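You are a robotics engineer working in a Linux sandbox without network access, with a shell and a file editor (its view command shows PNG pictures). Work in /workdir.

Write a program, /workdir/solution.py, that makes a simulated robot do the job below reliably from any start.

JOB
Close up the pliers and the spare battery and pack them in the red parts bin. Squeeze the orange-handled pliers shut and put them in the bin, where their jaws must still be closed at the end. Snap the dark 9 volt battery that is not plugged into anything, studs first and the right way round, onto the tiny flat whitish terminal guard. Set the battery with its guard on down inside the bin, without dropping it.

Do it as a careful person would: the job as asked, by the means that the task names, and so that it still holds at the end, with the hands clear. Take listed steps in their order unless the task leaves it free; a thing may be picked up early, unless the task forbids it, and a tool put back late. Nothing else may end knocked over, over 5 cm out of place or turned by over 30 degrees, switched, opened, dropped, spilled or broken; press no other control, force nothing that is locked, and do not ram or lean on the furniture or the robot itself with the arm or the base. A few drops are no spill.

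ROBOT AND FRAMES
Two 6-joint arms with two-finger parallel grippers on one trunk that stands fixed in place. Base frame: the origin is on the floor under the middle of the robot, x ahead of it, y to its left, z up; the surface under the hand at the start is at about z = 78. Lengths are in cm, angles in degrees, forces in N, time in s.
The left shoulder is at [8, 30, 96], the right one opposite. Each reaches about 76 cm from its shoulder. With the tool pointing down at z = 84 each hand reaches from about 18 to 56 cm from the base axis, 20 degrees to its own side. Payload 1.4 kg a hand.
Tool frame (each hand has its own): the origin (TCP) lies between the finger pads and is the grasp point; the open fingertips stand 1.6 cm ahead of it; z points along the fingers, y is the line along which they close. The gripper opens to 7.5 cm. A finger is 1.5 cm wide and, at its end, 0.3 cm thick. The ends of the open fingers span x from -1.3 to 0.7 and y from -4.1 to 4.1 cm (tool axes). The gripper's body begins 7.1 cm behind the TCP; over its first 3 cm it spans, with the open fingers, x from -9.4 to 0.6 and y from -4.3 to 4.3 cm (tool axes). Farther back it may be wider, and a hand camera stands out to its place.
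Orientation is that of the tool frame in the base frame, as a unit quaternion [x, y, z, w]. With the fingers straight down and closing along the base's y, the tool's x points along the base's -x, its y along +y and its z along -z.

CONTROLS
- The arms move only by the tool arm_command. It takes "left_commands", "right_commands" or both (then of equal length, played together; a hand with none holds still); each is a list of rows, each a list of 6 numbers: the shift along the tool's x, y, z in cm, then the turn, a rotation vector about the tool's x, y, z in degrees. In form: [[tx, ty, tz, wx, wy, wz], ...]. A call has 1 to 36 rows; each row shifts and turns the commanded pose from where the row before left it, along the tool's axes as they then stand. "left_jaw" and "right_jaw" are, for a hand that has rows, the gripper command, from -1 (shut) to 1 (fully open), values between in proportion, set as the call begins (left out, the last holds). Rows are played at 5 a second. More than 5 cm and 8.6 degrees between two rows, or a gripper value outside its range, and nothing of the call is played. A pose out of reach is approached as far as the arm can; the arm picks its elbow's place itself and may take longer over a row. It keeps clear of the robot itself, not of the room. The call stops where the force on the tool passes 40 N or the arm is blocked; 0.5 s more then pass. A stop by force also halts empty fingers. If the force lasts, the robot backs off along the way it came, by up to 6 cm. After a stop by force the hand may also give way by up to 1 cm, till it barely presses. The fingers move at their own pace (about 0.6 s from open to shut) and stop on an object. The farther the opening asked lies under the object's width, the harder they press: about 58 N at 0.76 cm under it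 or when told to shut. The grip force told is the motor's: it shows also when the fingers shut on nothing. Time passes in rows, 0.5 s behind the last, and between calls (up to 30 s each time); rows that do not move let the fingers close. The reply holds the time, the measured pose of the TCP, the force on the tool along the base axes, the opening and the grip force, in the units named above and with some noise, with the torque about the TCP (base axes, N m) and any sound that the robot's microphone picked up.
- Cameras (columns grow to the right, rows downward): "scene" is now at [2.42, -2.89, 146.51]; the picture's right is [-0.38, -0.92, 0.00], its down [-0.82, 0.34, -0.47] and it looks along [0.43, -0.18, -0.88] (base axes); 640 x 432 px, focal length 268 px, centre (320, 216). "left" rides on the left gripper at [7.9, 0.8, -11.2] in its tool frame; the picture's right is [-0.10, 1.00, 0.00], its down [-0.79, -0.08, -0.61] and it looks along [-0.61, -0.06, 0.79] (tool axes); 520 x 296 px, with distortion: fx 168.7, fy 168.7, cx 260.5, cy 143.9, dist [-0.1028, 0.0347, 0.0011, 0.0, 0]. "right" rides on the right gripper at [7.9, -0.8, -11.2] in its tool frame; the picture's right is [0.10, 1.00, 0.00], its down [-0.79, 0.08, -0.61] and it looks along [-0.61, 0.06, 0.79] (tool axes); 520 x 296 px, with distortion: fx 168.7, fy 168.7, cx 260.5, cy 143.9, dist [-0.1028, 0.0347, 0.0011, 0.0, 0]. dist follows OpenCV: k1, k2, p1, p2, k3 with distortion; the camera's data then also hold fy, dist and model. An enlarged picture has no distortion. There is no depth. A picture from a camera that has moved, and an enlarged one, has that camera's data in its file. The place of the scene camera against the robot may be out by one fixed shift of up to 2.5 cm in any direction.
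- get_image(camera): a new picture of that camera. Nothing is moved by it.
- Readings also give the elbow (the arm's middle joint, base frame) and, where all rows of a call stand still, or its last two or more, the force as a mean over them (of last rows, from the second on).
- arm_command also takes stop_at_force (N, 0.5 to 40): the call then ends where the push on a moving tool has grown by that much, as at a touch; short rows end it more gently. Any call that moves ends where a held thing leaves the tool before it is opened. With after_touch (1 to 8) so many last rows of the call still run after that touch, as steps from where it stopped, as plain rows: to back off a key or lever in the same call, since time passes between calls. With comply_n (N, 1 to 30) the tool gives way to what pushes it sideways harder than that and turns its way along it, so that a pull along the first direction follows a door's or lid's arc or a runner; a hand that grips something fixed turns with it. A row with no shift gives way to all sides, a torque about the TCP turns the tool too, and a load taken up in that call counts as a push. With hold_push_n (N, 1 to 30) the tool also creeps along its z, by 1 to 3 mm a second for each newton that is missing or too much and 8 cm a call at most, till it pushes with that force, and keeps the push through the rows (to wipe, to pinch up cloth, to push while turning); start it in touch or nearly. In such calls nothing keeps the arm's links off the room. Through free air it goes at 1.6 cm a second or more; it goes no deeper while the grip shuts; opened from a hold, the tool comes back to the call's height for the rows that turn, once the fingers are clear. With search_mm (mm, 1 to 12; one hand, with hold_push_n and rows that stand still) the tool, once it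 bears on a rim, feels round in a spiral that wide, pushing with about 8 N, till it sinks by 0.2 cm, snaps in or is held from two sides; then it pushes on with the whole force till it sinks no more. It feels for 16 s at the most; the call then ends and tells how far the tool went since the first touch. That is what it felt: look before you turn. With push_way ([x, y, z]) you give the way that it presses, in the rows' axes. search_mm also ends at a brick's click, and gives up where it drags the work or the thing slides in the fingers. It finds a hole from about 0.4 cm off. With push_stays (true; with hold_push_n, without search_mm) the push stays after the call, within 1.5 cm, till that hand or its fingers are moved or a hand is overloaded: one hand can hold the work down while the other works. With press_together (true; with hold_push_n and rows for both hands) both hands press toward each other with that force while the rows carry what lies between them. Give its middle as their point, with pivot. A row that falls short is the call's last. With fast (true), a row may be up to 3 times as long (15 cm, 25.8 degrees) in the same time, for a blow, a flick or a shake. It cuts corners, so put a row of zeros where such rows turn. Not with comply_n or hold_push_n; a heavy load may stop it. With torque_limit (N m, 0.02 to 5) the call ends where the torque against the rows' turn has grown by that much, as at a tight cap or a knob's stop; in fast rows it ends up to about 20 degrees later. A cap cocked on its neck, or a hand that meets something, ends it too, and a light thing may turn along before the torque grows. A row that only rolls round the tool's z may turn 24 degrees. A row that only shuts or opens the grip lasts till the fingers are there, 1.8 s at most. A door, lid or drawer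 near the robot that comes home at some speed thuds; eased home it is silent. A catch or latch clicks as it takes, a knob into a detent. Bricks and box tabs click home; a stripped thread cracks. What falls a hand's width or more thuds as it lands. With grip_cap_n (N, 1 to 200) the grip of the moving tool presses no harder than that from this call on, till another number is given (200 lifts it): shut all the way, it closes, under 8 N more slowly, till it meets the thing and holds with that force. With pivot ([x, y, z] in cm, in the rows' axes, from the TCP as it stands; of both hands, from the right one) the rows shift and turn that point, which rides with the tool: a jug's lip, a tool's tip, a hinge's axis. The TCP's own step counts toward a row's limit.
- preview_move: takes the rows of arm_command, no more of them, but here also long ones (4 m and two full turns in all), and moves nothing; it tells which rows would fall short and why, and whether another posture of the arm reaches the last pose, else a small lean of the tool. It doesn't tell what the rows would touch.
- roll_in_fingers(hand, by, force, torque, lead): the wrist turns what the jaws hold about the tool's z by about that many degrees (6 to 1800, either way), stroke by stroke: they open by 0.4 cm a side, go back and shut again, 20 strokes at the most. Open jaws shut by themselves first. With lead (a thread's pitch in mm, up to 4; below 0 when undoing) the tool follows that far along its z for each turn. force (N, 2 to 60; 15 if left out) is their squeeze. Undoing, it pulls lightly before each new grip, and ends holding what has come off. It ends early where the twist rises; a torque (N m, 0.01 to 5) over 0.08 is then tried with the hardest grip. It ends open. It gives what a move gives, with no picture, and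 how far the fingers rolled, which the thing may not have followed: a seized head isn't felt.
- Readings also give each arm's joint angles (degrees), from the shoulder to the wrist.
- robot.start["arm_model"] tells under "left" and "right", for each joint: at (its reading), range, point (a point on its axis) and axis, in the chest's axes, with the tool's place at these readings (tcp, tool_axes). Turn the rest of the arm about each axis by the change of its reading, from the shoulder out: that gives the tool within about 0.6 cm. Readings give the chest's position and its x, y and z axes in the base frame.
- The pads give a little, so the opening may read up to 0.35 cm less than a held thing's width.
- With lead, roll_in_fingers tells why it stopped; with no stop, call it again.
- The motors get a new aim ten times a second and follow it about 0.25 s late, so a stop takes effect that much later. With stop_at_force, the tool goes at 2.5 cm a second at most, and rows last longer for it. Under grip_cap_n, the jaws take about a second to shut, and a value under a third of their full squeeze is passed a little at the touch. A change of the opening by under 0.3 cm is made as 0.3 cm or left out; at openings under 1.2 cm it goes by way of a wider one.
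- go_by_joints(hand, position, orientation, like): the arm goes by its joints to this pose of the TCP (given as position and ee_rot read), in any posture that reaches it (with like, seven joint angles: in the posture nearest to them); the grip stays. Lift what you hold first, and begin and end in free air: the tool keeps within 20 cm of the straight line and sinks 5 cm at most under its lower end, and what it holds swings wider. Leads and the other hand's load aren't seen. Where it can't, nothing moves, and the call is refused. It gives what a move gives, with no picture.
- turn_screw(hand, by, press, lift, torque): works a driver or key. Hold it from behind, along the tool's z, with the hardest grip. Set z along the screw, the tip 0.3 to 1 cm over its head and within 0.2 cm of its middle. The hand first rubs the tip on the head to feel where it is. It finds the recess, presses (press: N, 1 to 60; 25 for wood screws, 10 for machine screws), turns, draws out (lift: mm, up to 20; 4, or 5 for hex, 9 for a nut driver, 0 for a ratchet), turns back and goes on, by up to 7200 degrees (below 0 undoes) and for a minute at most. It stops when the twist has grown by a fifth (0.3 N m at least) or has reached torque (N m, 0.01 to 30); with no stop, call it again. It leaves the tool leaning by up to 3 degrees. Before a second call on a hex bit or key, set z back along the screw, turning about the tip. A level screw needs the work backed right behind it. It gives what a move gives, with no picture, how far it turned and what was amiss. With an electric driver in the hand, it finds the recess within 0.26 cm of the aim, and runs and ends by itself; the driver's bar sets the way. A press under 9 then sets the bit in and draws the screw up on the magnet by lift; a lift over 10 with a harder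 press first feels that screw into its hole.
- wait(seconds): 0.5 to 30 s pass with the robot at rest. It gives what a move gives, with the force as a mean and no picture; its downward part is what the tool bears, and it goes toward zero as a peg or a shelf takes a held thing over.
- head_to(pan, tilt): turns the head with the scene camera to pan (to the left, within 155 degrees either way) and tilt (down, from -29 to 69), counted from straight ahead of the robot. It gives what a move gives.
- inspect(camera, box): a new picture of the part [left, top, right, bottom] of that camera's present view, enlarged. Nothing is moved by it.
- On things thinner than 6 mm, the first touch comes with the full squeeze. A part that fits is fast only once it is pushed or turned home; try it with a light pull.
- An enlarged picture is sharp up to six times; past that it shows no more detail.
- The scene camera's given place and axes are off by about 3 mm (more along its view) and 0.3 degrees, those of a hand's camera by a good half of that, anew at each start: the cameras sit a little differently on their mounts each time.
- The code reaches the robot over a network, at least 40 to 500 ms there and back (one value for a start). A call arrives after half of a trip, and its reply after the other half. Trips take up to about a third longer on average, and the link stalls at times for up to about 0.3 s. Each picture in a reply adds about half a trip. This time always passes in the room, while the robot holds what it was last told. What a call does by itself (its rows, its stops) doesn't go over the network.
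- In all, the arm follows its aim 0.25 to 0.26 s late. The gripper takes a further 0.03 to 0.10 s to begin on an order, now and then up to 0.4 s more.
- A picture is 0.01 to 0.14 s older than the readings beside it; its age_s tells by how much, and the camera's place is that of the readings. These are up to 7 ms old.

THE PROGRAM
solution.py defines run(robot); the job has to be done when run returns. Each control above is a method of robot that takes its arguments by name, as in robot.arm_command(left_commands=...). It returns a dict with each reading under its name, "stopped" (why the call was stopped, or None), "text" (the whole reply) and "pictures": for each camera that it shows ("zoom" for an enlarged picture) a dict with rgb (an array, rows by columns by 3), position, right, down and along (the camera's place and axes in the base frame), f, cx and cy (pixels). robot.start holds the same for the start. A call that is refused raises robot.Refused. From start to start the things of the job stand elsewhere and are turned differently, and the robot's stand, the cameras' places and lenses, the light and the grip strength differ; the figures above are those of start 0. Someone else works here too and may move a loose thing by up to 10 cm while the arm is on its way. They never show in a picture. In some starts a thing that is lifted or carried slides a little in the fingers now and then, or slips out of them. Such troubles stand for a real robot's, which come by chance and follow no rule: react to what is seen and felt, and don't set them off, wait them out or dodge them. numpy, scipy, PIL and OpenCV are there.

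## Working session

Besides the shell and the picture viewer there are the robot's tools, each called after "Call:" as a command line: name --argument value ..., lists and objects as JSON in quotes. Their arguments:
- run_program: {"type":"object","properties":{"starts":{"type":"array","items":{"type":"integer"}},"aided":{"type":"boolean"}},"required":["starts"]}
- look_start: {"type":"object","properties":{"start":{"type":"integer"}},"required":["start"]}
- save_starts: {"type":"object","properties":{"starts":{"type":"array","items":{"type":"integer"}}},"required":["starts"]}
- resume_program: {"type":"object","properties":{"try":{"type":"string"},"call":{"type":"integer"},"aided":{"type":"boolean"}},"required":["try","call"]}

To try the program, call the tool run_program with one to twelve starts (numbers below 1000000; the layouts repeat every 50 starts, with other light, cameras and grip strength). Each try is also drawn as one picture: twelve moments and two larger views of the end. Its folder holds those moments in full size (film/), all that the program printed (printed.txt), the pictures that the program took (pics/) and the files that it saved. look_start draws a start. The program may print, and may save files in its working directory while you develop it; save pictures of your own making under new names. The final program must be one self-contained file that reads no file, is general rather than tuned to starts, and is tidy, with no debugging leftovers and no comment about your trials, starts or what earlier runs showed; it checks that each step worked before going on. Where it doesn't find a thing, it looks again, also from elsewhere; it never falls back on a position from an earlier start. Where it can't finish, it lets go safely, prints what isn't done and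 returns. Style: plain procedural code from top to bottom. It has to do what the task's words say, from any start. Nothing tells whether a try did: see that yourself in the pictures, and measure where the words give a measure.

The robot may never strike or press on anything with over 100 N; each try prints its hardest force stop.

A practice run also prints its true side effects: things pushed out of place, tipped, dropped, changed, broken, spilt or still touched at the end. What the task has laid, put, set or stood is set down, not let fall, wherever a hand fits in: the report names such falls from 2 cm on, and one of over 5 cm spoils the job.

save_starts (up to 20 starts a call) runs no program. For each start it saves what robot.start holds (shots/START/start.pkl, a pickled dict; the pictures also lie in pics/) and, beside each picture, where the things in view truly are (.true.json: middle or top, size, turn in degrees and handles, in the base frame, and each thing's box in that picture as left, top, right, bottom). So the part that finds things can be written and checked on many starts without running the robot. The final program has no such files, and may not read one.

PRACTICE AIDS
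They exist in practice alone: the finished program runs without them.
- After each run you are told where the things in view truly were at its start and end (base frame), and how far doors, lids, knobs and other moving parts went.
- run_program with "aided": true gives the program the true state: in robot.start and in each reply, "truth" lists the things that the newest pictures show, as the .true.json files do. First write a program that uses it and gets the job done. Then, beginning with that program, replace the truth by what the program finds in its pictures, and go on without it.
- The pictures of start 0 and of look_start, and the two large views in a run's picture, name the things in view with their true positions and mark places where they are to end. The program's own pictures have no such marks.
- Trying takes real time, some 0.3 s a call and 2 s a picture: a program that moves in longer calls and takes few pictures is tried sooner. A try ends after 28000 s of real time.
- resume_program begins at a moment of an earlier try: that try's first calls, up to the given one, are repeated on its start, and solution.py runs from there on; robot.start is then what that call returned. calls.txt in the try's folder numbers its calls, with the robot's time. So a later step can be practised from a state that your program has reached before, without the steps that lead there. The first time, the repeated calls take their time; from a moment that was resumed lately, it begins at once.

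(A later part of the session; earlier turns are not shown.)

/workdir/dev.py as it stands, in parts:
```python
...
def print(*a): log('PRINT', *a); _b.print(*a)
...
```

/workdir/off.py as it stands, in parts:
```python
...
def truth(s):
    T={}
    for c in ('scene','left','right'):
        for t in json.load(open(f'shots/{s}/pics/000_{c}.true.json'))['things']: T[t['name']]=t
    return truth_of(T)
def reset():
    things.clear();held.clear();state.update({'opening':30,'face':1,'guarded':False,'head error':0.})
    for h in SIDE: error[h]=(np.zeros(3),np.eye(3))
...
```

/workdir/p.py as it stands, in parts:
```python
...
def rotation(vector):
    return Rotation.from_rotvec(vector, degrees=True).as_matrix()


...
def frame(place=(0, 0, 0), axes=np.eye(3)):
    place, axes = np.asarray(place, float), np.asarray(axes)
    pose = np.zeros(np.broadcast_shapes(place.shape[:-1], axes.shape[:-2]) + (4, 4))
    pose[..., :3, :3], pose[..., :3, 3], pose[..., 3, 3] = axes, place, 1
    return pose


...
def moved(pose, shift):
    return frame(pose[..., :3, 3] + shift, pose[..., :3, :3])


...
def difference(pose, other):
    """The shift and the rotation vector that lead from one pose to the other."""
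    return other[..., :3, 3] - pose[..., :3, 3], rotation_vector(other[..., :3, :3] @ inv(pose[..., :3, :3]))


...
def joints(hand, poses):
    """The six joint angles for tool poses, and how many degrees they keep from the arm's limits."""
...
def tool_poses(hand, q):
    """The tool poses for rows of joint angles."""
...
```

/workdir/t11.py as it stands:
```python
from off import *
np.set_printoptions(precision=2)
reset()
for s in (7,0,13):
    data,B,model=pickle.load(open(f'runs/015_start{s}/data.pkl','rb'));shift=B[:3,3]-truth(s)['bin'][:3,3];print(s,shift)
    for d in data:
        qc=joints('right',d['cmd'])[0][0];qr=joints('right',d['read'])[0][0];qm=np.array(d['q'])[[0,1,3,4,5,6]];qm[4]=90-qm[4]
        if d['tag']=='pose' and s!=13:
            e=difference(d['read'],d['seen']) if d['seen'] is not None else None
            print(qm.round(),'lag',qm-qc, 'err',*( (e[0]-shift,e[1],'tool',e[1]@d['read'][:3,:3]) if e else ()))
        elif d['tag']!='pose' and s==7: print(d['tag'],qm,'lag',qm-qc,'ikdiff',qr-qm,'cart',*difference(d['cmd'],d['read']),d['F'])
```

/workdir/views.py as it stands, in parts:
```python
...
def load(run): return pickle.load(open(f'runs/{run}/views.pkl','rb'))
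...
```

```bash
cd /workdir && python3 t11.py 2>&1 | cut -c1-220 | head -80; cat tab.py; python3 tab.py 2>&1 | head -50
```

```text
7 [-1.48 -0.87  0.  ]
[ 27.  18.  78.  56.  -6. -83.] lag [-0.02 -0.73  0.62 -0.31  0.54  0.26] err [0.95 0.02 0.56] [-2.8   5.93 -0.47] tool [-6.51  0.85 -0.22]
[ 16.   3.  91.  63.  18. -21.] lag [ 0.22  0.5  -0.37 -0.24 -0.33 -0.29] err [-0.31 -0.35 -0.32] [-0.88  1.46 -0.65] tool [0.1  1.58 0.91]
[  9.  22.  74.  68.  12. -42.] lag [ 0.11 -0.4   0.65 -0.56  0.51  0.21] err [ 0.04 -0.24 -0.18] [-0.27  2.28 -0.54] tool [-1.38  1.63  1.  ]
[ -4.  -4. 108.  71.  23.  33.] lag [ 0.44  0.56 -0.28 -0.09 -0.51  0.14] err [-0.29  0.55  0.07] [-1.64  1.6  -1.16] tool [ 2.07 -0.19  1.5 ]
[  3.  33.  63.  58.   6. -37.] lag [-0.38 -0.71  0.41 -0.25  0.51  0.11] err [-1.08 -0.18 -0.26] [ 0.25  0.01 -2.39] tool [0.78 0.31 2.25]
[ 27. -25. 132.  20.   4.  12.] lag [-0.17  0.56 -0.44  0.38  0.03 -0.13] err [-0.13 -0.44 -0.92] [-0.4   1.   -0.87] tool [0.83 0.88 0.67]
[-14.  22.  68.  74.  21. -43.] lag [ 0.02 -0.68  0.54 -0.43 -0.29  0.23] err [-0.24  0.06 -0.39] [ 0.6   1.74 -0.73] tool [-0.95  1.08  1.35]
[  0.  35.  52.  72.  -2. -71.] lag [-0.13 -0.93  0.67 -0.29  0.36  0.29] err [-0.   -0.22 -0.71] [ 1.11  2.1  -0.77] tool [-2.26 -0.02  1.06]
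[  9.  14.  80.  66.  -7. -30.] lag [-0.1   0.64 -0.74  0.85  0.21 -0.16] err [-0.13 -0.52 -0.43] [ 0.54  1.23 -0.72] tool [-1.    0.86  0.77]
[ 22.  25.  71.  60.   2. -56.] lag [-0.17 -0.72  0.53 -0.05 -0.15  0.36] err [ 0.07 -0.63 -0.47] [ 0.26  1.93 -0.66] tool [-1.71  0.43  1.04]
[-12.   2.  94.  69.  17.   0.] lag [ 0.19  0.38 -0.55 -0.34 -0.79 -0.03] err [-0.3   0.24 -0.04] [-0.42  1.61 -0.85] tool [0.95 1.23 1.04]
[ 16.  36.  56.  67.  -6. -32.] lag [ 0.03 -0.53  0.33 -0.52  0.28  0.33] err [-0.05 -0.24 -0.47] [ 0.71  1.16 -0.44] tool [-1.18  0.43  0.68]
[ 6.  4. 94. 63.  2. 12.] lag [ 0.28  0.73 -0.56  0.74 -0.41 -0.35] err [-0.29  0.1  -0.33] [-0.67  0.88 -0.78] tool [0.95 0.76 0.59]
[30. 12. 86. 60. 10. 32.] lag [ 0.02 -0.68  0.5  -0.18 -0.39  0.09] err [-0.25 -0.38 -0.09] [-1.9   0.95 -1.  ] tool [2.12 0.62 0.78]
[ 45.  22.  79.  78. -16.  90.] lag [-0.14 -0.67  0.37 -0.27  0.21 -0.22] err [ 0.27 -0.58  0.16] [-2.    0.01 -0.8 ] tool [ 1.57 -1.44  0.33]
[ 10. -11. 103.  63.   8. -44.] lag [ 0.42  0.44 -0.28  0.29 -0.49  0.23] err [-0.3  -0.33 -0.2 ] [-0.63  1.72 -0.73] tool [-0.76  1.66  0.76]
[ 13. -10. 100.  72.   1.  -2.] lag [-0.16 -0.12  0.22 -0.22  0.14 -0.29] err [-0.37 -0.43 -0.5 ] [-0.48  0.53 -0.85] tool [0.57 0.63 0.71]
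[ 34.   7.  96.  72. -18. -25.] lag [-0.12 -0.69  0.57 -0.3   0.38  0.27] err [ 0.35 -0.65 -0.42] [-0.59  0.43 -0.45] tool [-0.07  0.84  0.19]
go [ -5.3  55.7  41.3  71.2  14.5 -64.7] lag [-0.3 -0.3  1.3 -0.8 -0.5  0.3] ikdiff [ 0.03 -0.04  0.1  -0.04 -0.08  0.05] cart [-0.18 -0.39 -0.35] [-0.47  0.35 -0.72] [7.3, -2.0, 0.7]
step [ -5.1  56.   43.9  69.1  14.5 -64.7] lag [-0.1   0.52  0.65 -0.16 -0.5   0.3 ] ikdiff [-0.02 -0.16  0.17 -0.16  0.02  0.03] cart [-0.27 -0.22 -0.7 ] [-0.33  0.97 -0.53] [9.2, -1.1, 0.9]
step [ -5.1  55.9  46.4  66.7  14.5 -64.7] lag [-0.1   0.69  0.35 -0.05 -0.5   0.3 ] ikdiff [-0.04 -0.02  0.08 -0.05  0.05 -0.  ] cart [-0.28 -0.22 -0.8 ] [-0.29  1.12 -0.51] [0.2, 0.1, -0.5]
step [ -5.1  55.9  48.3  64.5  14.5 -64.7] lag [-0.1   0.79 -0.19  0.1  -0.5   0.3 ] ikdiff [-0.02 -0.17  0.35 -0.2   0.   -0.01] cart [-0.17 -0.23 -0.62] [-0.36  0.79 -0.5 ] [13.7, -3.2, 0.5]
step [ -5.1  55.8  50.7  62.3  14.5 -64.7] lag [-0.1   0.62  0.06  0.12 -0.5   0.3 ] ikdiff [ 0.01 -0.12  0.25 -0.26 -0.    0.02] cart [-0.21 -0.2  -0.59] [-0.36  0.79 -0.5 ] [12.9, -1.9, 0.3]
step [ -5.1  55.7  53.   60.   14.5 -64.7] lag [-0.1   0.33  0.44 -0.07 -0.5   0.3 ] ikdiff [-0.03  0.03 -0.05  0.09  0.1  -0.12] cart [-0.29 -0.2  -0.51] [-0.28  0.85 -0.38] [12.1, -1.6, 0.3]
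step [ -5.1  55.4  52.5  61.1  14.5 -64.7] lag [-0.1   0.22  1.86 -1.08 -0.5   0.3 ] ikdiff [-0.02  0.01  0.06 -0.04  0.05 -0.08] cart [-0.46 -0.19 -1.09] [-0.31  1.12 -0.41] [-1.0, 0.3, -1.8]
step [ -5.1  55.3  49.7  63.5  14.5 -64.7] lag [-0.1   0.19  1.21 -0.9  -0.5   0.3 ] ikdiff [ 0.02 -0.09  0.19 -0.16  0.03 -0.03] cart [-0.2  -0.18 -0.72] [-0.36  0.54 -0.43] [-3.2, 0.9, -2.6]
step [ -5.1  55.1  48.   65.6  14.5 -64.7] lag [-0.1  -0.11  1.95 -1.15 -0.5   0.3 ] ikdiff [-0.03  0.03 -0.09  0.07  0.01 -0.12] cart [-0.33 -0.23 -0.8 ] [-0.38  0.79 -0.4 ] [4.2, -0.7, -0.8]
step [ -5.1  54.9  45.2  67.9  14.5 -64.7] lag [-0.1  -0.58  1.95 -1.36 -0.5   0.3 ] ikdiff [ 0.02 -0.06  0.16 -0.09  0.05 -0.03] cart [-0.16 -0.18 -0.4 ] [-0.38  0.11 -0.42] [-0.9, -0.9, -0.2]
go [ -5.   64.6  23.5  74.7  14.8 -64.8] lag [-0.   0.6 -1.5  0.7 -0.2  0.2] ikdiff [-0.01 -0.32  0.57 -0.32 -0.01 -0.08] cart [ 0.08 -0.07  0.19] [-0.19 -0.23 -0.18] [-8.2, 0.5, -1.5]
step [ -5.   63.4  30.3  70.6  14.7 -64.8] lag [-0.    1.33 -0.8   0.77 -0.3   0.2 ] ikdiff [ 0.02 -0.11  0.31 -0.2   0.07  0.02] cart [-0.25 -0.02 -0.93] [-0.04  1.36 -0.25] [13.5, -2.4, 0.3]
step [ -5.   62.3  34.9  67.1  14.7 -64.8] lag [-0.    1.24 -0.46  0.52 -0.3   0.2 ] ikdiff [ 0.   -0.08  0.15 -0.05 -0.08 -0.02] cart [-0.28 -0.08 -0.97] [-0.19  1.4  -0.27] [12.6, -1.6, 1.2]
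step [ -5.1  61.2  39.   64.1  14.7 -64.8] lag [-0.1   0.71  0.27  0.32 -0.3   0.2 ] ikdiff [ 0.03  0.06 -0.11  0.06  0.1  -0.07] cart [-0.37 -0.09 -0.84] [-0.04  1.36 -0.25] [12.1, -2.6, 0.8]
step [ -5.   61.2  41.4  61.8  14.7 -64.8] lag [-0.    0.99 -0.14  0.55 -0.3   0.2 ] ikdiff [-0.04  0.03 -0.05  0.03  0.03 -0.06] cart [-0.37 -0.08 -0.9 ] [-0.1   1.46 -0.25] [-3.6, 0.3, -0.9]
step [ -5.1  61.2  43.1  59.8  14.7 -64.9] lag [-0.1   1.06 -0.84  0.88 -0.3   0.1 ] ikdiff [ 0.03 -0.02  0.04 -0.03 -0.03  0.04] cart [-0.25 -0.14 -0.62] [-0.17  1.15 -0.3 ] [3.2, -0.7, -0.1]
step [ -5.   60.9  42.   61.1  14.7 -64.8] lag [-0.    0.69  0.46 -0.15 -0.3   0.2 ] ikdiff [-0.02  0.03  0.07 -0.12  0.02  0.02] cart [-0.26 -0.07 -0.93] [-0.12  1.05 -0.3 ] [11.0, -2.2, -0.7]
step [ -5.1  60.7  39.6  63.3  14.7 -64.8] lag [-0.1   0.21  0.87 -0.48 -0.3   0.2 ] ikdiff [ 0.04  0.16 -0.3   0.21 -0.01 -0.05] cart [-0.19 -0.13 -0.62] [-0.19  0.72 -0.29] [-5.2, -0.1, -1.4]
step [ -5.   60.4  36.2  66.1  14.7 -64.8] lag [-0.   -0.66  0.84 -0.48 -0.3   0.2 ] ikdiff [-0.02 -0.32  0.65 -0.37  0.   -0.1 ] cart [-0.07 -0.1   0.2 ] [-0.28 -0.29 -0.21] [-14.7, 1.4, -2.6]
step [ -5.   60.8  32.6  68.9  14.7 -64.8] lag [-0.   -1.27  1.5  -0.93 -0.3   0.2 ] ikdiff [-0.01 -0.25  0.5  -0.33 -0.01  0.07] cart [ 0.   -0.09  0.48] [-0.28 -0.69 -0.35] [-7.4, 1.0, -0.2]
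0 [-0.83  0.6   0.  ]
[ 27.  18.  78.  56.  -6. -83.] lag [-0.12 -0.43  0.32  0.39  0.54  0.06] err [0.52 0.79 1.02] [ 2.85  3.74 -3.78] tool [-2.83 -1.66  5.06]
[ 16.   3.  91.  62.  18. -21.] lag [ 0.12  0.5  -0.67 -0.44 -0.13 -0.29] err [-0.68  0.38  0.56] [ 3.88 -1.13 -4.1 ] tool [-0.09 -3.95  4.19]
[  9.  21.  74.  68.  12. -42.] lag [ 0.01 -0.6   0.75 -0.36  0.31  0.31] err [-0.16  0.2   0.2 ] [ 3.7  -1.61 -4.75] tool [ 0.72 -3.73  4.94]
[ -4.  -4. 108.  70.  23.  33.] lag [ 0.24  0.56 -0.68 -0.59 -0.51 -0.26] err [-0.16  0.16  0.35] [ 0.75 -2.28 -5.27] tool [-2.57 -3.22  4.07]
[  3.  33.  62.  59.   5. -37.] lag [-0.18 -0.51 -0.49  0.95  0.31  0.11] err [-0.24 -0.09  0.31] [ 4.34 -2.71 -4.76] tool [ 0.69 -3.87  5.77]
[-14.  24.  68.  74.  21. -42.] lag [ 0.02  0.32  0.54 -0.93 -0.49  0.43] err [-0.11 -0.5   0.06] [ 2.71 -2.13 -5.08] tool [ 0.96 -3.67  4.82]
[  1.  36.  50.  73.  -2. -71.] lag [-0.03 -0.33 -0.73  1.21  0.36  0.19] err [-0.93  0.73  0.98] [ 1.8  -4.66 -5.14] tool [ 4.3  -1.29  5.59]
[  9.  14.  81.  65.  -7. -30.] lag [-0.1   0.74 -0.34  0.15  0.41 -0.56] err [-0.61  0.07  0.03] [ 4.52 -4.66 -4.89] tool [ 0.72 -4.85  6.48]
[ 22.  25.  71.  60.   2. -56.] lag [-0.27 -0.52  0.53  0.45  0.05  0.16] err [-0.95  0.24  0.23] [ 5.06 -2.45 -4.69] tool [ 2.74 -3.71  5.69]
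[-12.   2.  94.  69.  17.   0.] lag [ 0.09  0.48 -0.05 -0.64 -0.29 -0.23] err [-0.1  -0.34  0.33] [ 2.19 -3.13 -4.76] tool [-1.53 -4.07  4.29]
[ 16.  36.  55.  68.  -6. -32.] lag [-0.07 -0.53 -0.57  1.38  0.68  0.13] err [-0.4   0.21 -0.1 ] [ 5.85 -3.56 -4.9 ] tool [ 0.14 -5.08  6.72]
[ 6.  4. 95. 62.  2. 12.] lag [ 0.08  0.73  0.24 -0.46 -0.31 -0.15] err [-0.18  0.31  0.13] [ 3.77 -4.04 -4.74] tool [-2.5  -4.18  5.41]
[30. 12. 86. 60. 10. 32.] lag [-0.18 -0.48  0.5   0.22 -0.39 -0.41] err [-1.18  0.68  0.6 ] [ 3.6  -2.03 -4.85] tool [-2.5  -3.63  4.6 ]
[ 45.  22.  79.  78. -16.  90.] lag [-0.24 -0.67  0.47 -0.27  0.51 -0.52] err [-0.42  0.82  0.28] [ 4.34 -2.45 -5.64] tool [-3.06  1.14  6.78]
[ 10. -11. 103.  63.   8. -44.] lag [ 0.02  0.54 -0.48  0.29 -0.19  0.13] err [-0.19 -0.03  0.57] [ 4.43 -1.58 -4.35] tool [ 0.72 -3.53  5.3 ]
[ 13. -10. 101.  72.   1.  -2.] lag [-0.16 -0.12  0.32 -0.32  0.14 -0.39] err [-0.52  0.29  0.05] [ 4.   -3.74 -5.06] tool [-1.25 -4.67  5.68]
[ 34.   7.  96.  72. -18. -25.] lag [-0.12 -0.29  0.37  0.2   0.38  0.27] err [-1.    0.34  0.2 ] [ 3.45 -3.43 -6.21] tool [ 0.68 -2.56  7.44]
[ 15.   7.  91.  70. -12. -92.] lag [ 0.02 -0.01  0.19  0.3  -0.18  0.22] err [-0.64 -0.25 -0.23] [ 4.61 -4.01 -5.56] tool [ 3.74 -2.21  7.03]
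13 [1.42 0.63 0.  ]
import json,pickle,glob
names=set()
for s in range(40):
    T={}
    for c in ('scene','left','right'):
        for t in json.load(open(f'shots/{s}/pics/000_{c}.true.json'))['things']:
            T[t['name']]=t
    names|=set(T)
    d=pickle.load(open(f'shots/{s}/start.pkl','rb'))
    def f(n):
        t=T.get(n)
        if t is None: return 'none'
        return f"{t['centre']} {t.get('yaw')} {t.get('size') if s<3 else ''}"
    h=T.get('pliers handle',{})
    print(s,'P',f('orange combination pliers'),h.get('pivot'),h.get('now'),'G',f('battery terminal guard'),'B',f('spare 9 volt battery'),'BIN',f('red parts bin'),d['head pan, tilt'],d['left_position'][2], round(d['pictures']['scene']['f']),d['pictures']['left']['f'])
print(names)
0 P [32.5, -18.9, 78.9] -66.0 [20.3, 5.8, 1.8] [33.0, -23.3, 78.9] 30.0 G [35.0, 15.4, 78.3] 137.0 [3.0, 2.0, 0.6] B [48.0, 20.0, 80.3] -90.0 [2.6, 1.7, 4.6] BIN [50.0, -7.0, 84.2] 0.0 [15.0, 23.5, 12.5] [-22.4, 62.1] 88.54 268 168.7
1 P [36.5, -14.1, 78.9] -100.0 [20.3, 5.8, 1.8] [34.5, -18.1, 78.9] 30.0 G [41.7, 16.2, 78.3] 106.0 [3.0, 2.0, 0.6] B [53.0, 20.0, 80.3] -90.0 [2.6, 1.7, 4.6] BIN [52.6, -3.9, 84.2] 180.0 [15.0, 23.5, 12.5] [-5.4, 60.6] 88.55 324 168.7
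2 P [34.8, -15.1, 78.9] -32.0 [20.3, 5.8, 1.8] [37.7, -18.4, 78.9] 30.0 G [48.8, 21.9, 78.3] -33.0 [3.0, 2.0, 0.6] B [53.0, 25.0, 80.3] -90.0 [2.6, 1.7, 4.6] BIN [55.0, -2.0, 84.2] 0.0 [15.0, 23.5, 12.5] [-19.1, 50.6] 88.55 252 168.7
3 P [36.8, -23.0, 78.9] -86.0  [35.8, -27.3, 78.9] 30.0 G [48.4, -1.7, 78.3] 179.0  B [58.0, 15.0, 80.3] -90.0  BIN [59.6, -6.5, 84.2] 3.0  [-21.0, 47.4] 88.51 255 168.7
4 P [42.8, -25.1, 78.9] -108.0  [40.3, -28.8, 78.9] 30.0 G [46.6, -2.2, 78.3] -14.0  B [58.0, 15.0, 80.3] -90.0  BIN [59.6, -13.8, 84.2] 0.0  [-9.4, 47.7] 88.55 264 168.7
5 P [48.9, -28.1, 78.9] -150.0  [44.6, -29.1, 78.9] 30.0 G [44.9, 9.8, 78.3] 46.0  B [58.0, 20.0, 80.3] -90.0  BIN [59.5, -4.9, 84.2] 8.0  [1.4, 58.9] 88.73 255 168.7
6 P [38.0, -33.5, 78.9] -104.0  [35.8, -37.3, 78.9] 30.0 G [26.3, 9.6, 78.3] -159.0  B [48.0, 15.0, 80.3] -90.0  BIN [50.0, -9.5, 84.2] 178.0  [0.2, 64.5] 88.59 242 168.7
7 P [39.0, -17.2, 78.9] -106.0  [36.6, -20.9, 78.9] 30.0 G [44.0, 10.8, 78.3] -63.0  B [53.0, 20.0, 80.3] -90.0  BIN [55.0, -7.0, 84.2] 0.0  [-20.2, 65.6] 88.57 276 168.7
8 P [35.1, -16.3, 78.9] -46.0  [37.1, -20.2, 78.9] 30.0 G [36.7, 6.4, 78.3] -52.0  B [53.0, 20.0, 80.3] -90.0  BIN [54.3, -3.4, 84.2] -4.0  [-22.9, 61.9] 88.5 278 168.7
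9 P [35.7, -19.0, 78.9] -30.0  [38.7, -22.2, 78.9] 30.0 G [38.2, 7.2, 78.3] -5.0  B [53.0, 20.0, 80.3] -90.0  BIN [55.0, -7.0, 84.2] 0.0  [-12.9, 64.1] 88.58 251 168.7
10 P [38.4, -23.9, 78.9] -122.0  [35.1, -26.8, 78.9] 30.0 G [41.5, 14.8, 78.3] 60.0  B [58.0, 20.0, 80.3] -90.0  BIN [60.0, -7.0, 84.2] 0.0  [-12.4, 60.4] 88.59 309 168.7
11 P [41.2, -11.4, 78.9] -82.0  [40.5, -15.8, 78.9] 30.0 G [60.1, 12.5, 78.3] 157.0  B [63.0, 20.0, 80.3] -90.0  BIN [65.0, -7.0, 84.2] 0.0  [-3.5, 62.0] 88.48 251 168.7
12 P [37.0, -22.7, 78.9] -79.0  [36.6, -27.1, 78.9] 30.0 G [36.8, 5.4, 78.3] -140.0  B [53.0, 20.0, 80.3] -90.0  BIN [53.4, -11.2, 84.2] 178.0  [2.4, 58.6] 88.6 303 168.7
13 P [38.4, -17.1, 78.9] -70.0  [38.6, -21.5, 78.9] 30.0 G [42.5, 7.8, 78.3] 4.0  B [53.0, 15.0, 80.3] -90.0  BIN [55.0, -12.0, 84.2] 0.0  [-10.5, 55.5] 88.55 300 168.7
14 P [43.2, -13.1, 78.9] -98.0  [41.3, -17.1, 78.9] 30.0 G [38.5, 16.9, 78.3] 139.0  B [58.0, 20.0, 80.3] -90.0  BIN [60.0, -7.0, 84.2] 0.0  [-9.6, 61.9] 88.49 271 168.7
15 P [32.0, -17.8, 78.9] -135.0  [28.1, -19.9, 78.9] 30.0 G [44.5, 12.1, 78.3] 9.0  B [48.0, 20.0, 80.3] -90.0  BIN [50.0, -7.0, 84.2] 0.0  [-6.6, 67.5] 88.54 251 168.7
16 P [31.4, -13.5, 78.9] -43.0  [33.6, -17.3, 78.9] 30.0 G [34.0, 9.9, 78.3] 1.0  B [48.0, 20.0, 80.3] -90.0  BIN [50.0, -7.0, 84.2] 0.0  [-21.7, 60.4] 88.55 301 168.7
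17 P [34.3, -11.9, 78.9] -96.0  [32.6, -16.0, 78.9] 30.0 G [38.1, 3.5, 78.3] 115.0  B [53.0, 20.0, 80.3] -90.0  BIN [55.0, -7.0, 84.2] 0.0  [16.6, 57.5] 89.08 284 168.7
18 P [35.3, -14.1, 78.9] -93.0  [33.8, -18.3, 78.9] 30.0 G [39.6, 14.5, 78.3] -145.0  B [53.0, 20.0, 80.3] -90.0  BIN [54.1, -3.7, 84.2] -6.0  [-2.6, 63.5] 88.47 296 168.7
19 P [41.3, -15.8, 78.9] -90.0  [40.0, -20.0, 78.9] 30.0 G [34.7, 15.6, 78.3] -22.0  B [53.0, 20.0, 80.3] -90.0  BIN [55.3, -6.2, 84.2] 3.0  [6.1, 57.2] 88.5 315 168.7
20 P [34.4, -26.6, 78.9] -63.0  [35.2, -31.0, 78.9] 30.0 G [39.5, 7.0, 78.3] 180.0  B [53.0, 15.0, 80.3] -90.0  BIN [55.9, -11.7, 84.2] 180.0  [-26.6, 64.9] 88.47 284 168.7
21 P [33.4, -13.6, 78.9] -76.0  [33.1, -18.0, 78.9] 30.0 G [46.3, 16.8, 78.3] 8.0  B [53.0, 20.0, 80.3] -90.0  BIN [55.0, -7.0, 84.2] 0.0  [-6.9, 53.1] 88.52 246 168.7
22 P [37.4, -15.5, 78.9] -95.0  [35.8, -19.6, 78.9] 30.0 G [43.0, 4.3, 78.3] 51.0  B [53.0, 20.0, 80.3] -90.0  BIN [55.0, -7.0, 84.2] 0.0  [-19.1, 64.4] 88.56 301 168.7
23 P [39.4, -20.3, 78.9] -71.0  [39.6, -24.7, 78.9] 30.0 G [49.5, 8.2, 78.3] -129.0  B [58.0, 25.0, 80.3] -90.0  BIN [60.0, -2.0, 84.2] 0.0  [-16.6, 59.2] 88.52 315 168.7
24 P [40.6, -22.8, 78.9] -160.0  [36.2, -23.0, 78.9] 30.0 G [56.3, 9.4, 78.3] -151.0  B [58.0, 15.0, 80.3] -90.0  BIN [60.0, -12.0, 84.2] 0.0  [-4.3, 60.4] 88.55 331 168.7
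25 P [41.3, -11.4, 78.9] -90.0  [40.1, -15.7, 78.9] 30.0 G [38.1, 15.7, 78.3] 11.0  B [58.0, 25.0, 80.3] -90.0  BIN [57.7, -0.8, 84.2] 173.0  [15.1, 63.8] 88.55 274 168.7
26 P [38.4, -14.6, 78.9] -69.0  [38.8, -19.0, 78.9] 30.0 G [42.8, 13.2, 78.3] 42.0  B [58.0, 25.0, 80.3] -90.0  BIN [60.0, -2.0, 84.2] 0.0  [-1.5, 50.2] 88.55 282 168.7
27 P [39.2, -19.8, 78.9] -72.0  [39.3, -24.2, 78.9] 30.0 G [45.7, 20.3, 78.3] 36.0  B [53.0, 25.0, 80.3] -90.0  BIN [55.0, -2.0, 84.2] 0.0  [-6.2, 54.4] 88.61 289 168.7
28 P [42.0, -10.9, 78.9] -83.0  [41.3, -15.3, 78.9] 30.0 G [52.5, 18.5, 78.3] -153.0  B [58.0, 20.0, 80.3] -90.0  BIN [59.7, -1.8, 84.2] 172.0  [-21.9, 58.5] 88.56 283 168.7
29 P [41.4, -12.5, 78.9] -97.0  [39.7, -16.6, 78.9] 30.0 G [53.8, 11.8, 78.3] -54.0  B [58.0, 20.0, 80.3] -90.0  BIN [59.1, -4.3, 84.2] 10.0  [-3.8, 50.8] 88.56 270 168.7
30 P [39.5, -28.8, 78.9] -74.0  [39.5, -33.2, 78.9] 30.0 G [37.4, 11.9, 78.3] 56.0  B [58.0, 15.0, 80.3] -90.0  BIN [60.0, -12.0, 84.2] 0.0  [-20.2, 59.4] 88.43 250 168.7
31 P [35.4, -8.0, 78.9] -48.0  [37.3, -12.0, 78.9] 30.0 G [40.0, 15.1, 78.3] -157.0  B [53.0, 25.0, 80.3] -90.0  BIN [54.8, 10.3, 84.2] 0.0  [-1.6, 59.8] 88.68 317 168.7
32 P [33.1, -21.3, 78.9] -101.0  [31.1, -25.2, 78.9] 30.0 G [37.1, 5.9, 78.3] -77.0  B [48.0, 15.0, 80.3] -90.0  BIN [47.3, -10.6, 84.2] 0.0  [-17.8, 68.8] 89.13 260 168.7
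33 P [38.1, -19.4, 78.9] -79.0  [37.7, -23.8, 78.9] 30.0 G [52.8, 12.0, 78.3] -41.0  B [58.0, 20.0, 80.3] -90.0  BIN [59.0, -8.6, 84.2] 6.0  [-21.5, 48.5] 88.59 257 168.7
34 P [28.9, -28.5, 78.9] -128.0  [25.3, -31.1, 78.9] 30.0 G [37.0, 0.4, 78.3] -167.0  B [48.0, 15.0, 80.3] -90.0  BIN [49.1, -15.3, 84.2] -170.0  [-3.7, 59.8] 88.53 311 168.7
35 P [39.5, -7.2, 78.9] -90.0  [38.2, -11.4, 78.9] 30.0 G [48.4, 15.9, 78.3] -157.0  B [53.0, 25.0, 80.3] -90.0  BIN [55.0, -2.0, 84.2] 0.0  [6.0, 51.9] 88.57 259 168.7
36 P [35.2, -7.7, 78.9] -38.0  [37.7, -11.3, 78.9] 30.0 G [41.7, 7.3, 78.3] -134.0  B [53.0, 25.0, 80.3] -90.0  BIN [55.0, -2.0, 84.2] 0.0  [23.4, 57.4] 88.52 246 168.7
37 P [42.4, -13.6, 78.9] -67.0  [42.9, -18.0, 78.9] 30.0 G [58.0, 12.2, 78.3] 144.0  B [63.0, 20.0, 80.3] -90.0  BIN [63.9, -8.0, 84.2] 176.0  [9.5, 50.7] 88.52 309 168.7
38 P [35.4, -10.1, 78.9] -45.0  [37.5, -14.0, 78.9] 30.0 G [42.3, 4.2, 78.3] 91.0  B [53.0, 20.0, 80.3] -90.0  BIN [55.0, -7.0, 84.2] 0.0  [5.0, 64.7] 88.52 253 168.7
39 P [34.3, -9.7, 78.9] -116.0  [31.3, -13.0, 78.9] 30.0 G [46.1, 12.1, 78.3] -6.0  B [53.0, 25.0, 80.3] -90.0  BIN [55.0, -2.0, 84.2] 0.0  [-11.5, 52.0] 89.16 252 168.7
{'short red wire', 'dark blue cable', 'white switch second rocker', 'white switch first rocker', 'white switch third rocker', 'single-stripped white lead', 'battery terminal guard', 'spare 9 volt battery', 'pliers handle', 'cream surface socket', 'tall blue housing', 'clear-handled screwdriver', 'orange combination pliers', 'light blue cable', 'single-stripped blue lead', 'dark red cable', 'red parts bin', 'white cable', 'white triple switch', 'white triple socket'}
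```

View /workdir/start0/pics/000_scene.png

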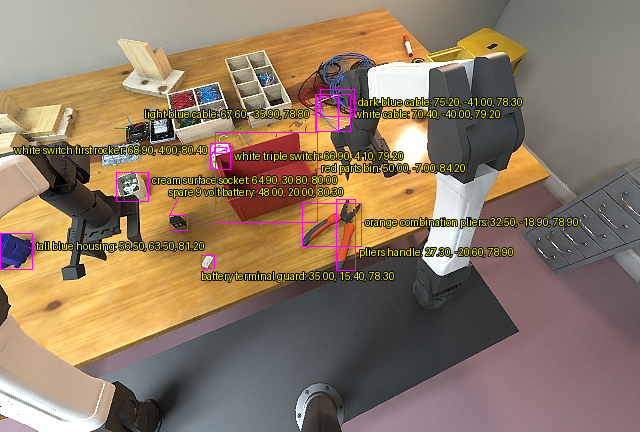

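```bash
cd /workdir && ls runs/014_start7 runs/014_start7/film runs/014_start7/pics | head -80; sed -n 1,40p runs/014_start7/calls.txt | cut -c1-200
```

```text
runs/014_start7:
calls.txt
film
film.png
log.txt
pics
printed.txt
solution.py
views.pkl

runs/014_start7/film:
00_0s.png
01_14s.png
02_31s.png
03_47s.png
04_64s.png
05_80s.png
06_104s.png
07_123s.png
08_144s.png
09_170s.png
10_200s.png
11_229s.png

runs/014_start7/pics:
000_left.json
000_left.png
000_right.json
000_right.png
000_scene.json
000_scene.png
002_scene.json
002_scene.png
010_zoom.json
010_zoom.png
011_zoom.json
011_zoom.png
012_zoom.json
012_zoom.png
013_zoom.json
013_zoom.png
015_zoom.json
015_zoom.png
016_zoom.json
016_zoom.png
017_zoom.json
017_zoom.png
018_zoom.json
018_zoom.png
019_zoom.json
019_zoom.png
031_zoom.json
031_zoom.png
035_zoom.json
035_zoom.png
057_zoom.json
057_zoom.png
070_zoom.json
070_zoom.png
071_zoom.json
071_zoom.png
075_zoom.json
075_zoom.png
095_zoom.json
095_zoom.png
105_zoom.json
105_zoom.png
106_zoom.json
106_zoom.png
137_zoom.json
137_zoom.png
175_zoom.json
175_zoom.png
176_zoom.json
176_zoom.png
177_zoom.json
177_zoom.png
178_zoom.json
178_zoom.png
179_zoom.json
1 1.3 s head_to
2 1.4 s get_image
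3 3.5 s arm_command
4 5.1 s arm_command
5 5.9 s arm_command
6 7.9 s arm_command
7 9.5 s arm_command
8 10.3 s arm_command
9 10.4 s inspect
10 10.6 s inspect
11 11.1 s inspect
12 14.1 s inspect
13 15.0 s inspect
14 15.9 s inspect
15 16.2 s inspect
16 16.5 s inspect
17 16.8 s inspect
18 18.4 s arm_command
19 19.5 s wait
20 21.5 s arm_command
21 23.5 s arm_command
22 25.5 s arm_command
23 27.5 s arm_command
24 28.3 s arm_command
25 29.1 s arm_command
26 29.9 s arm_command
27 30.0 s inspect
28 31.0 s arm_command
29 31.8 s arm_command
30 31.9 s inspect
31 32.9 s arm_command
32 33.7 s arm_command
33 34.5 s arm_command
34 35.3 s arm_command
35 36.1 s arm_command
36 36.9 s arm_command
37 37.7 s arm_command
38 38.5 s arm_command
39 39.3 s arm_command
40 40.5 s arm_command
```

View /workdir/runs/014_start7/film.png

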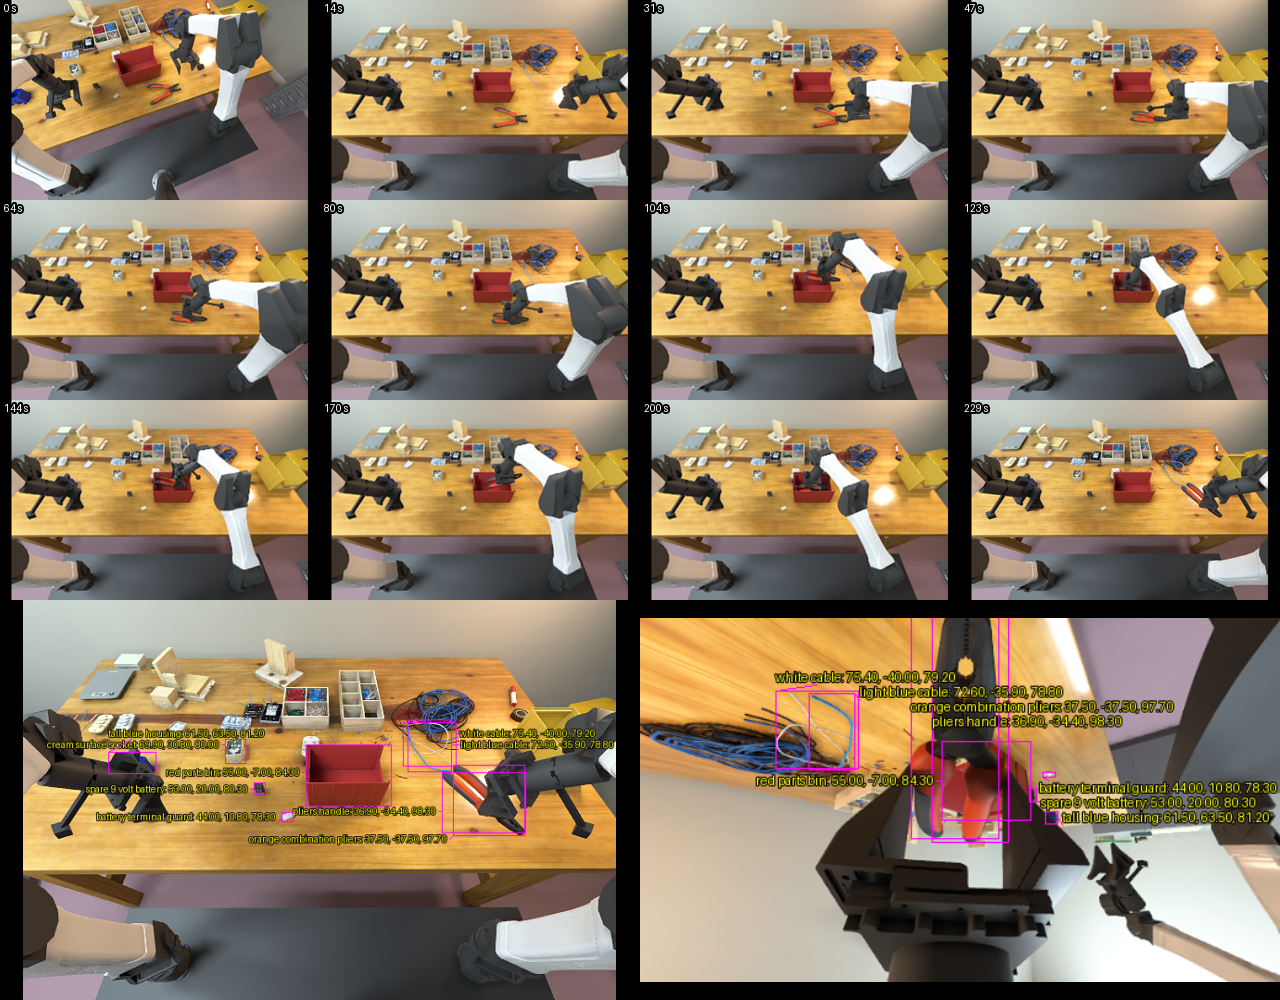

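```bash
cd /workdir && cat > t12.py <<'EOF'
from off import *
from scipy.optimize import least_squares
np.set_printoptions(precision=2)
reset()
def tw(A,B):
    s,a=difference(A,B);return np.concatenate([s,a],-1)
for s in (7,0,13):
    data,B,model=pickle.load(open(f'runs/015_start{s}/data.pkl','rb'));shift=B[:3,3]-truth(s)['bin'][:3,3]
    D=[d for d in data if d['tag']=='pose' and d['seen'] is not None]
    read=np.array([d['read'] for d in D]);seen=moved(np.array([d['seen'] for d in D]),-shift)
    q=joints('right',read)[0]
    E=tw(read,seen)
    qm=np.array([d['q'] for d in D])[:,[0,1,3,4,5,6]];qm[:,4]=90-qm[:,4]
    lag=qm-joints('right',np.array([d['cmd'] for d in D]))[0]
    W=np.array([1,1,1,.3,.3,.3])
    def rep(tag,f,n,pr):
        r=least_squares(lambda x:np.r_[(tw(f(x),seen)*W).ravel(),x/pr*0.2],np.zeros(n),loss='soft_l1',f_scale=.3)
        R=tw(f(r.x),seen);print(s,tag,'med abs',np.median(abs(R),0),'rms',np.sqrt((R**2).mean(0)),r.x)
        return R
    rep('const',lambda x:frame(read[:,:3,3]+x[:3],rotation(x[3:])@read[:,:3,:3]),6,np.full(6,5.))
    rep('joint',lambda x:tool_poses('right',q+x),6,np.full(6,5.))
    R=rep('joint+cam',lambda x:moved(tool_poses('right',q+x[:6])@frame(x[6:9],rotation(x[9:12])),x[12:15]),15,np.r_[[5.]*6,[.3]*3,[.5]*3,[.3]*3])
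    rep('const+tool',lambda x:frame(read[:,:3,3]+x[:3],rotation(x[3:6])@read[:,:3,:3])@frame(x[6:9],rotation(x[9:12])),12,np.full(12,5.))
    R=rep('joint+lag',lambda x:tool_poses('right',q+x[:6]+x[6:]*np.sign(lag)),12,np.full(12,5.))
    print((joints('right',seen)[0]-q))
EOF
python3 t12.py
```

```text
7 const med abs [0.16 0.21 0.18 0.68 0.43 0.1 ] rms [0.39 0.31 0.33 1.01 1.27 0.42] [-0.14 -0.27 -0.3  -0.44  1.32 -0.78]
7 joint med abs [0.15 0.2  0.18 0.49 0.38 0.11] rms [0.38 0.27 0.33 0.89 1.26 0.42] [-0.23  0.56 -0.22  0.99 -0.34  0.49]
7 joint+cam med abs [0.1  0.1  0.18 0.43 0.16 0.14] rms [0.3  0.18 0.32 0.74 1.01 0.43] [ 0.17  0.1  -0.03  2.   -0.72  0.84  0.29 -0.11  0.06 -0.14 -0.92  0.03  0.75  0.14  0.03]
7 const+tool med abs [0.07 0.2  0.19 0.5  0.31 0.2 ] rms [0.31 0.32 0.29 0.83 0.9  0.49] [ 0.17 -0.02 -0.13 -1.69  1.77  0.34  0.48 -0.    0.05 -0.52 -1.18  1.43]
7 joint+lag med abs [0.14 0.18 0.19 0.49 0.37 0.2 ] rms [0.34 0.26 0.33 0.88 1.26 0.43] [-0.26  0.66 -0.38  1.06 -0.32  0.46  0.18 -0.17 -0.26 -0.07  0.06  0.06]
[[ -0.59   9.59 -17.46  14.41   0.21  -0.03]
 [ -0.18   0.46  -0.14   1.25  -0.58   0.27]
 [ -0.37   2.41  -3.28   3.12   0.02   0.19]
 [  2.05  -0.16  -0.46   0.91  -1.97   3.3 ]
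 [ -0.03  -3.     5.25  -2.46  -0.8    2.24]
 [ -0.52   0.03   1.39  -0.37  -0.22   0.29]
 [ -0.06   0.97  -0.64   1.23  -0.     0.74]
 [ -0.61   2.77  -3.72   3.06   0.99   0.55]
 [ -1.08   0.62  -0.1    0.61   0.79  -0.11]
 [ -1.15   1.37  -1.54   1.87   1.06  -0.08]
 [  0.74   0.35  -0.46   1.21  -1.11   1.42]
 [ -0.62   0.72  -0.43   0.66   1.     0.2 ]
 [  0.57   0.17   0.43   0.33  -0.95   1.12]
 [  0.27   0.52  -1.01   2.14  -1.55   0.77]
 [ -0.27   1.02  -1.79   2.35  -1.42   0.53]
 [ -0.3    0.85  -0.7    1.62  -0.48   0.27]
 [ -0.51  -0.62   1.6   -0.36  -0.44   0.21]
 [ -1.26   0.5    0.52  -0.61  -0.19  -0.87]]
0 const med abs [0.26 0.21 0.22 0.66 0.95 0.23] rms [0.41 0.37 0.33 1.19 1.84 0.58] [-0.42  0.22  0.27  3.79 -2.75 -4.91]
0 joint med abs [0.25 0.27 0.38 0.55 0.62 0.2 ] rms [0.46 0.48 0.47 0.92 1.51 0.34] [-0.56 -3.66  4.26 -4.15  1.44  5.22]
0 joint+cam med abs [0.19 0.1  0.16 0.28 0.49 0.23] rms [0.37 0.29 0.28 0.92 1.39 0.38] [ 0.08 -0.38 -0.19 -2.98  0.99  5.75  0.17 -0.21  0.18 -0.19 -0.56  0.09 -1.39 -0.5  -0.07]
0 const+tool med abs [0.24 0.21 0.22 0.59 0.44 0.3 ] rms [0.4  0.38 0.33 1.1  1.56 0.45] [-0.42  0.15  0.36  1.51 -3.2  -0.37  0.01  0.1   0.09 -0.39 -0.75  5.11]
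0 joint+lag med abs [0.23 0.28 0.34 0.54 0.56 0.45] rms [0.44 0.41 0.46 0.9  1.48 0.5 ] [-0.54 -3.75  4.32 -4.18  1.41  5.27 -0.3  -0.16  0.03  0.1  -0.05  0.14]
[[ -0.27   6.04 -12.62   9.08   2.22   5.05]
 [ -0.36  -4.16   4.29  -3.96   1.47   5.13]
 [ -0.97  -3.01   4.22  -4.41   2.12   4.77]
 [ -0.57  -4.55   3.62  -3.28   0.33   5.19]
 [ -1.23  -3.97   6.29  -5.81   2.17   5.08]
 [ -1.95  -2.84   4.61  -4.71   2.18   4.18]
 [  0.95  -6.85   9.66  -7.25  -0.8    6.28]
 [ -1.17  -5.46   7.03  -6.33   2.07   4.9 ]
 [ -0.13  -5.6    8.3   -7.1    1.42   5.76]
 [ -2.24  -3.58   3.79  -3.82   2.04   3.39]
 [ -1.03  -6.14  10.37  -8.8    2.79   5.4 ]
 [ -0.94  -4.75   5.69  -5.56   1.75   4.76]
 [  1.44  -5.97   7.02  -5.75  -0.63   6.69]
 [  0.96  -3.54   4.46  -3.9    0.88   6.92]
 [ -2.03  -2.33   1.22  -1.75   2.71   3.96]
 [ -0.97  -5.25   4.75  -4.17   1.51   4.89]
 [  0.59  -3.37   2.58  -1.78   0.24   7.21]
 [ -1.24  -3.99   4.83  -4.91   2.41   5.08]]
13 const med abs [0.36 0.26 0.28 1.68 0.73 0.37] rms [0.44 0.49 0.44 1.81 1.03 0.53] [-0.25 -0.51 -0.67 -3.87  1.98  2.04]
13 joint med abs [0.22 0.21 0.15 1.11 0.52 0.28] rms [0.36 0.49 0.32 1.28 0.8  0.46] [ 0.22  2.14 -2.01  3.18 -1.76 -2.8 ]
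13 joint+cam med abs [0.22 0.26 0.13 0.54 0.37 0.26] rms [0.34 0.36 0.24 1.08 0.75 0.46] [-0.26  1.37 -1.61  4.15 -1.45 -3.26  0.22  0.04  0.05  0.4  -0.84 -0.04  0.63  0.53 -0.16]
13 const+tool med abs [0.26 0.27 0.3  1.33 0.69 0.34] rms [0.41 0.47 0.45 1.56 0.87 0.48] [-0.28 -0.41 -0.14 -2.9   3.03 -1.09  0.19 -0.08  0.53 -0.31 -0.89 -3.42]
13 joint+lag med abs [0.2  0.14 0.13 1.06 0.48 0.38] rms [0.34 0.45 0.31 1.28 0.82 0.51] [ 0.25  2.19 -2.06  3.27 -1.8  -2.73  0.21  0.1   0.06  0.16  0.02  0.02]
[[-0.13  2.39 -2.22  2.97 -1.18 -3.64]
 [ 2.88  2.12 -3.1   4.05 -4.9  -0.37]
 [-0.35  5.3  -7.2   6.32 -0.59 -3.56]
 [-0.19 -3.52  8.2  -2.83 -1.32 -3.25]
 [ 3.15  0.75 -1.3   1.68 -2.67  0.75]
 [-0.41 -1.23  3.56 -0.85 -0.79 -1.9 ]
 [-0.1   2.58 -0.12  1.12 -1.76 -3.64]
 [ 0.67  2.   -1.72  3.26 -3.19 -3.01]
 [ 0.2   1.39 -0.9   2.09 -0.92 -2.46]
 [-0.92  3.26 -4.08  4.39  0.68 -3.39]
 [ 0.24  3.6  -3.74  4.06 -2.35 -3.15]
 [-0.79  3.29 -3.33  3.68 -0.06 -3.84]
 [ 1.88  0.97 -0.45  1.89 -2.07 -1.13]
 [ 0.42  2.99 -1.88  2.96 -2.48 -2.44]
 [ 1.63  1.14 -0.54  2.1  -4.67 -1.96]
 [ 2.67  1.95 -2.51  4.02 -3.86 -0.13]
 [ 1.01  2.15 -1.97  3.17 -3.35 -2.35]
 [-0.13  5.38 -6.79  6.44 -2.4  -2.39]]
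```

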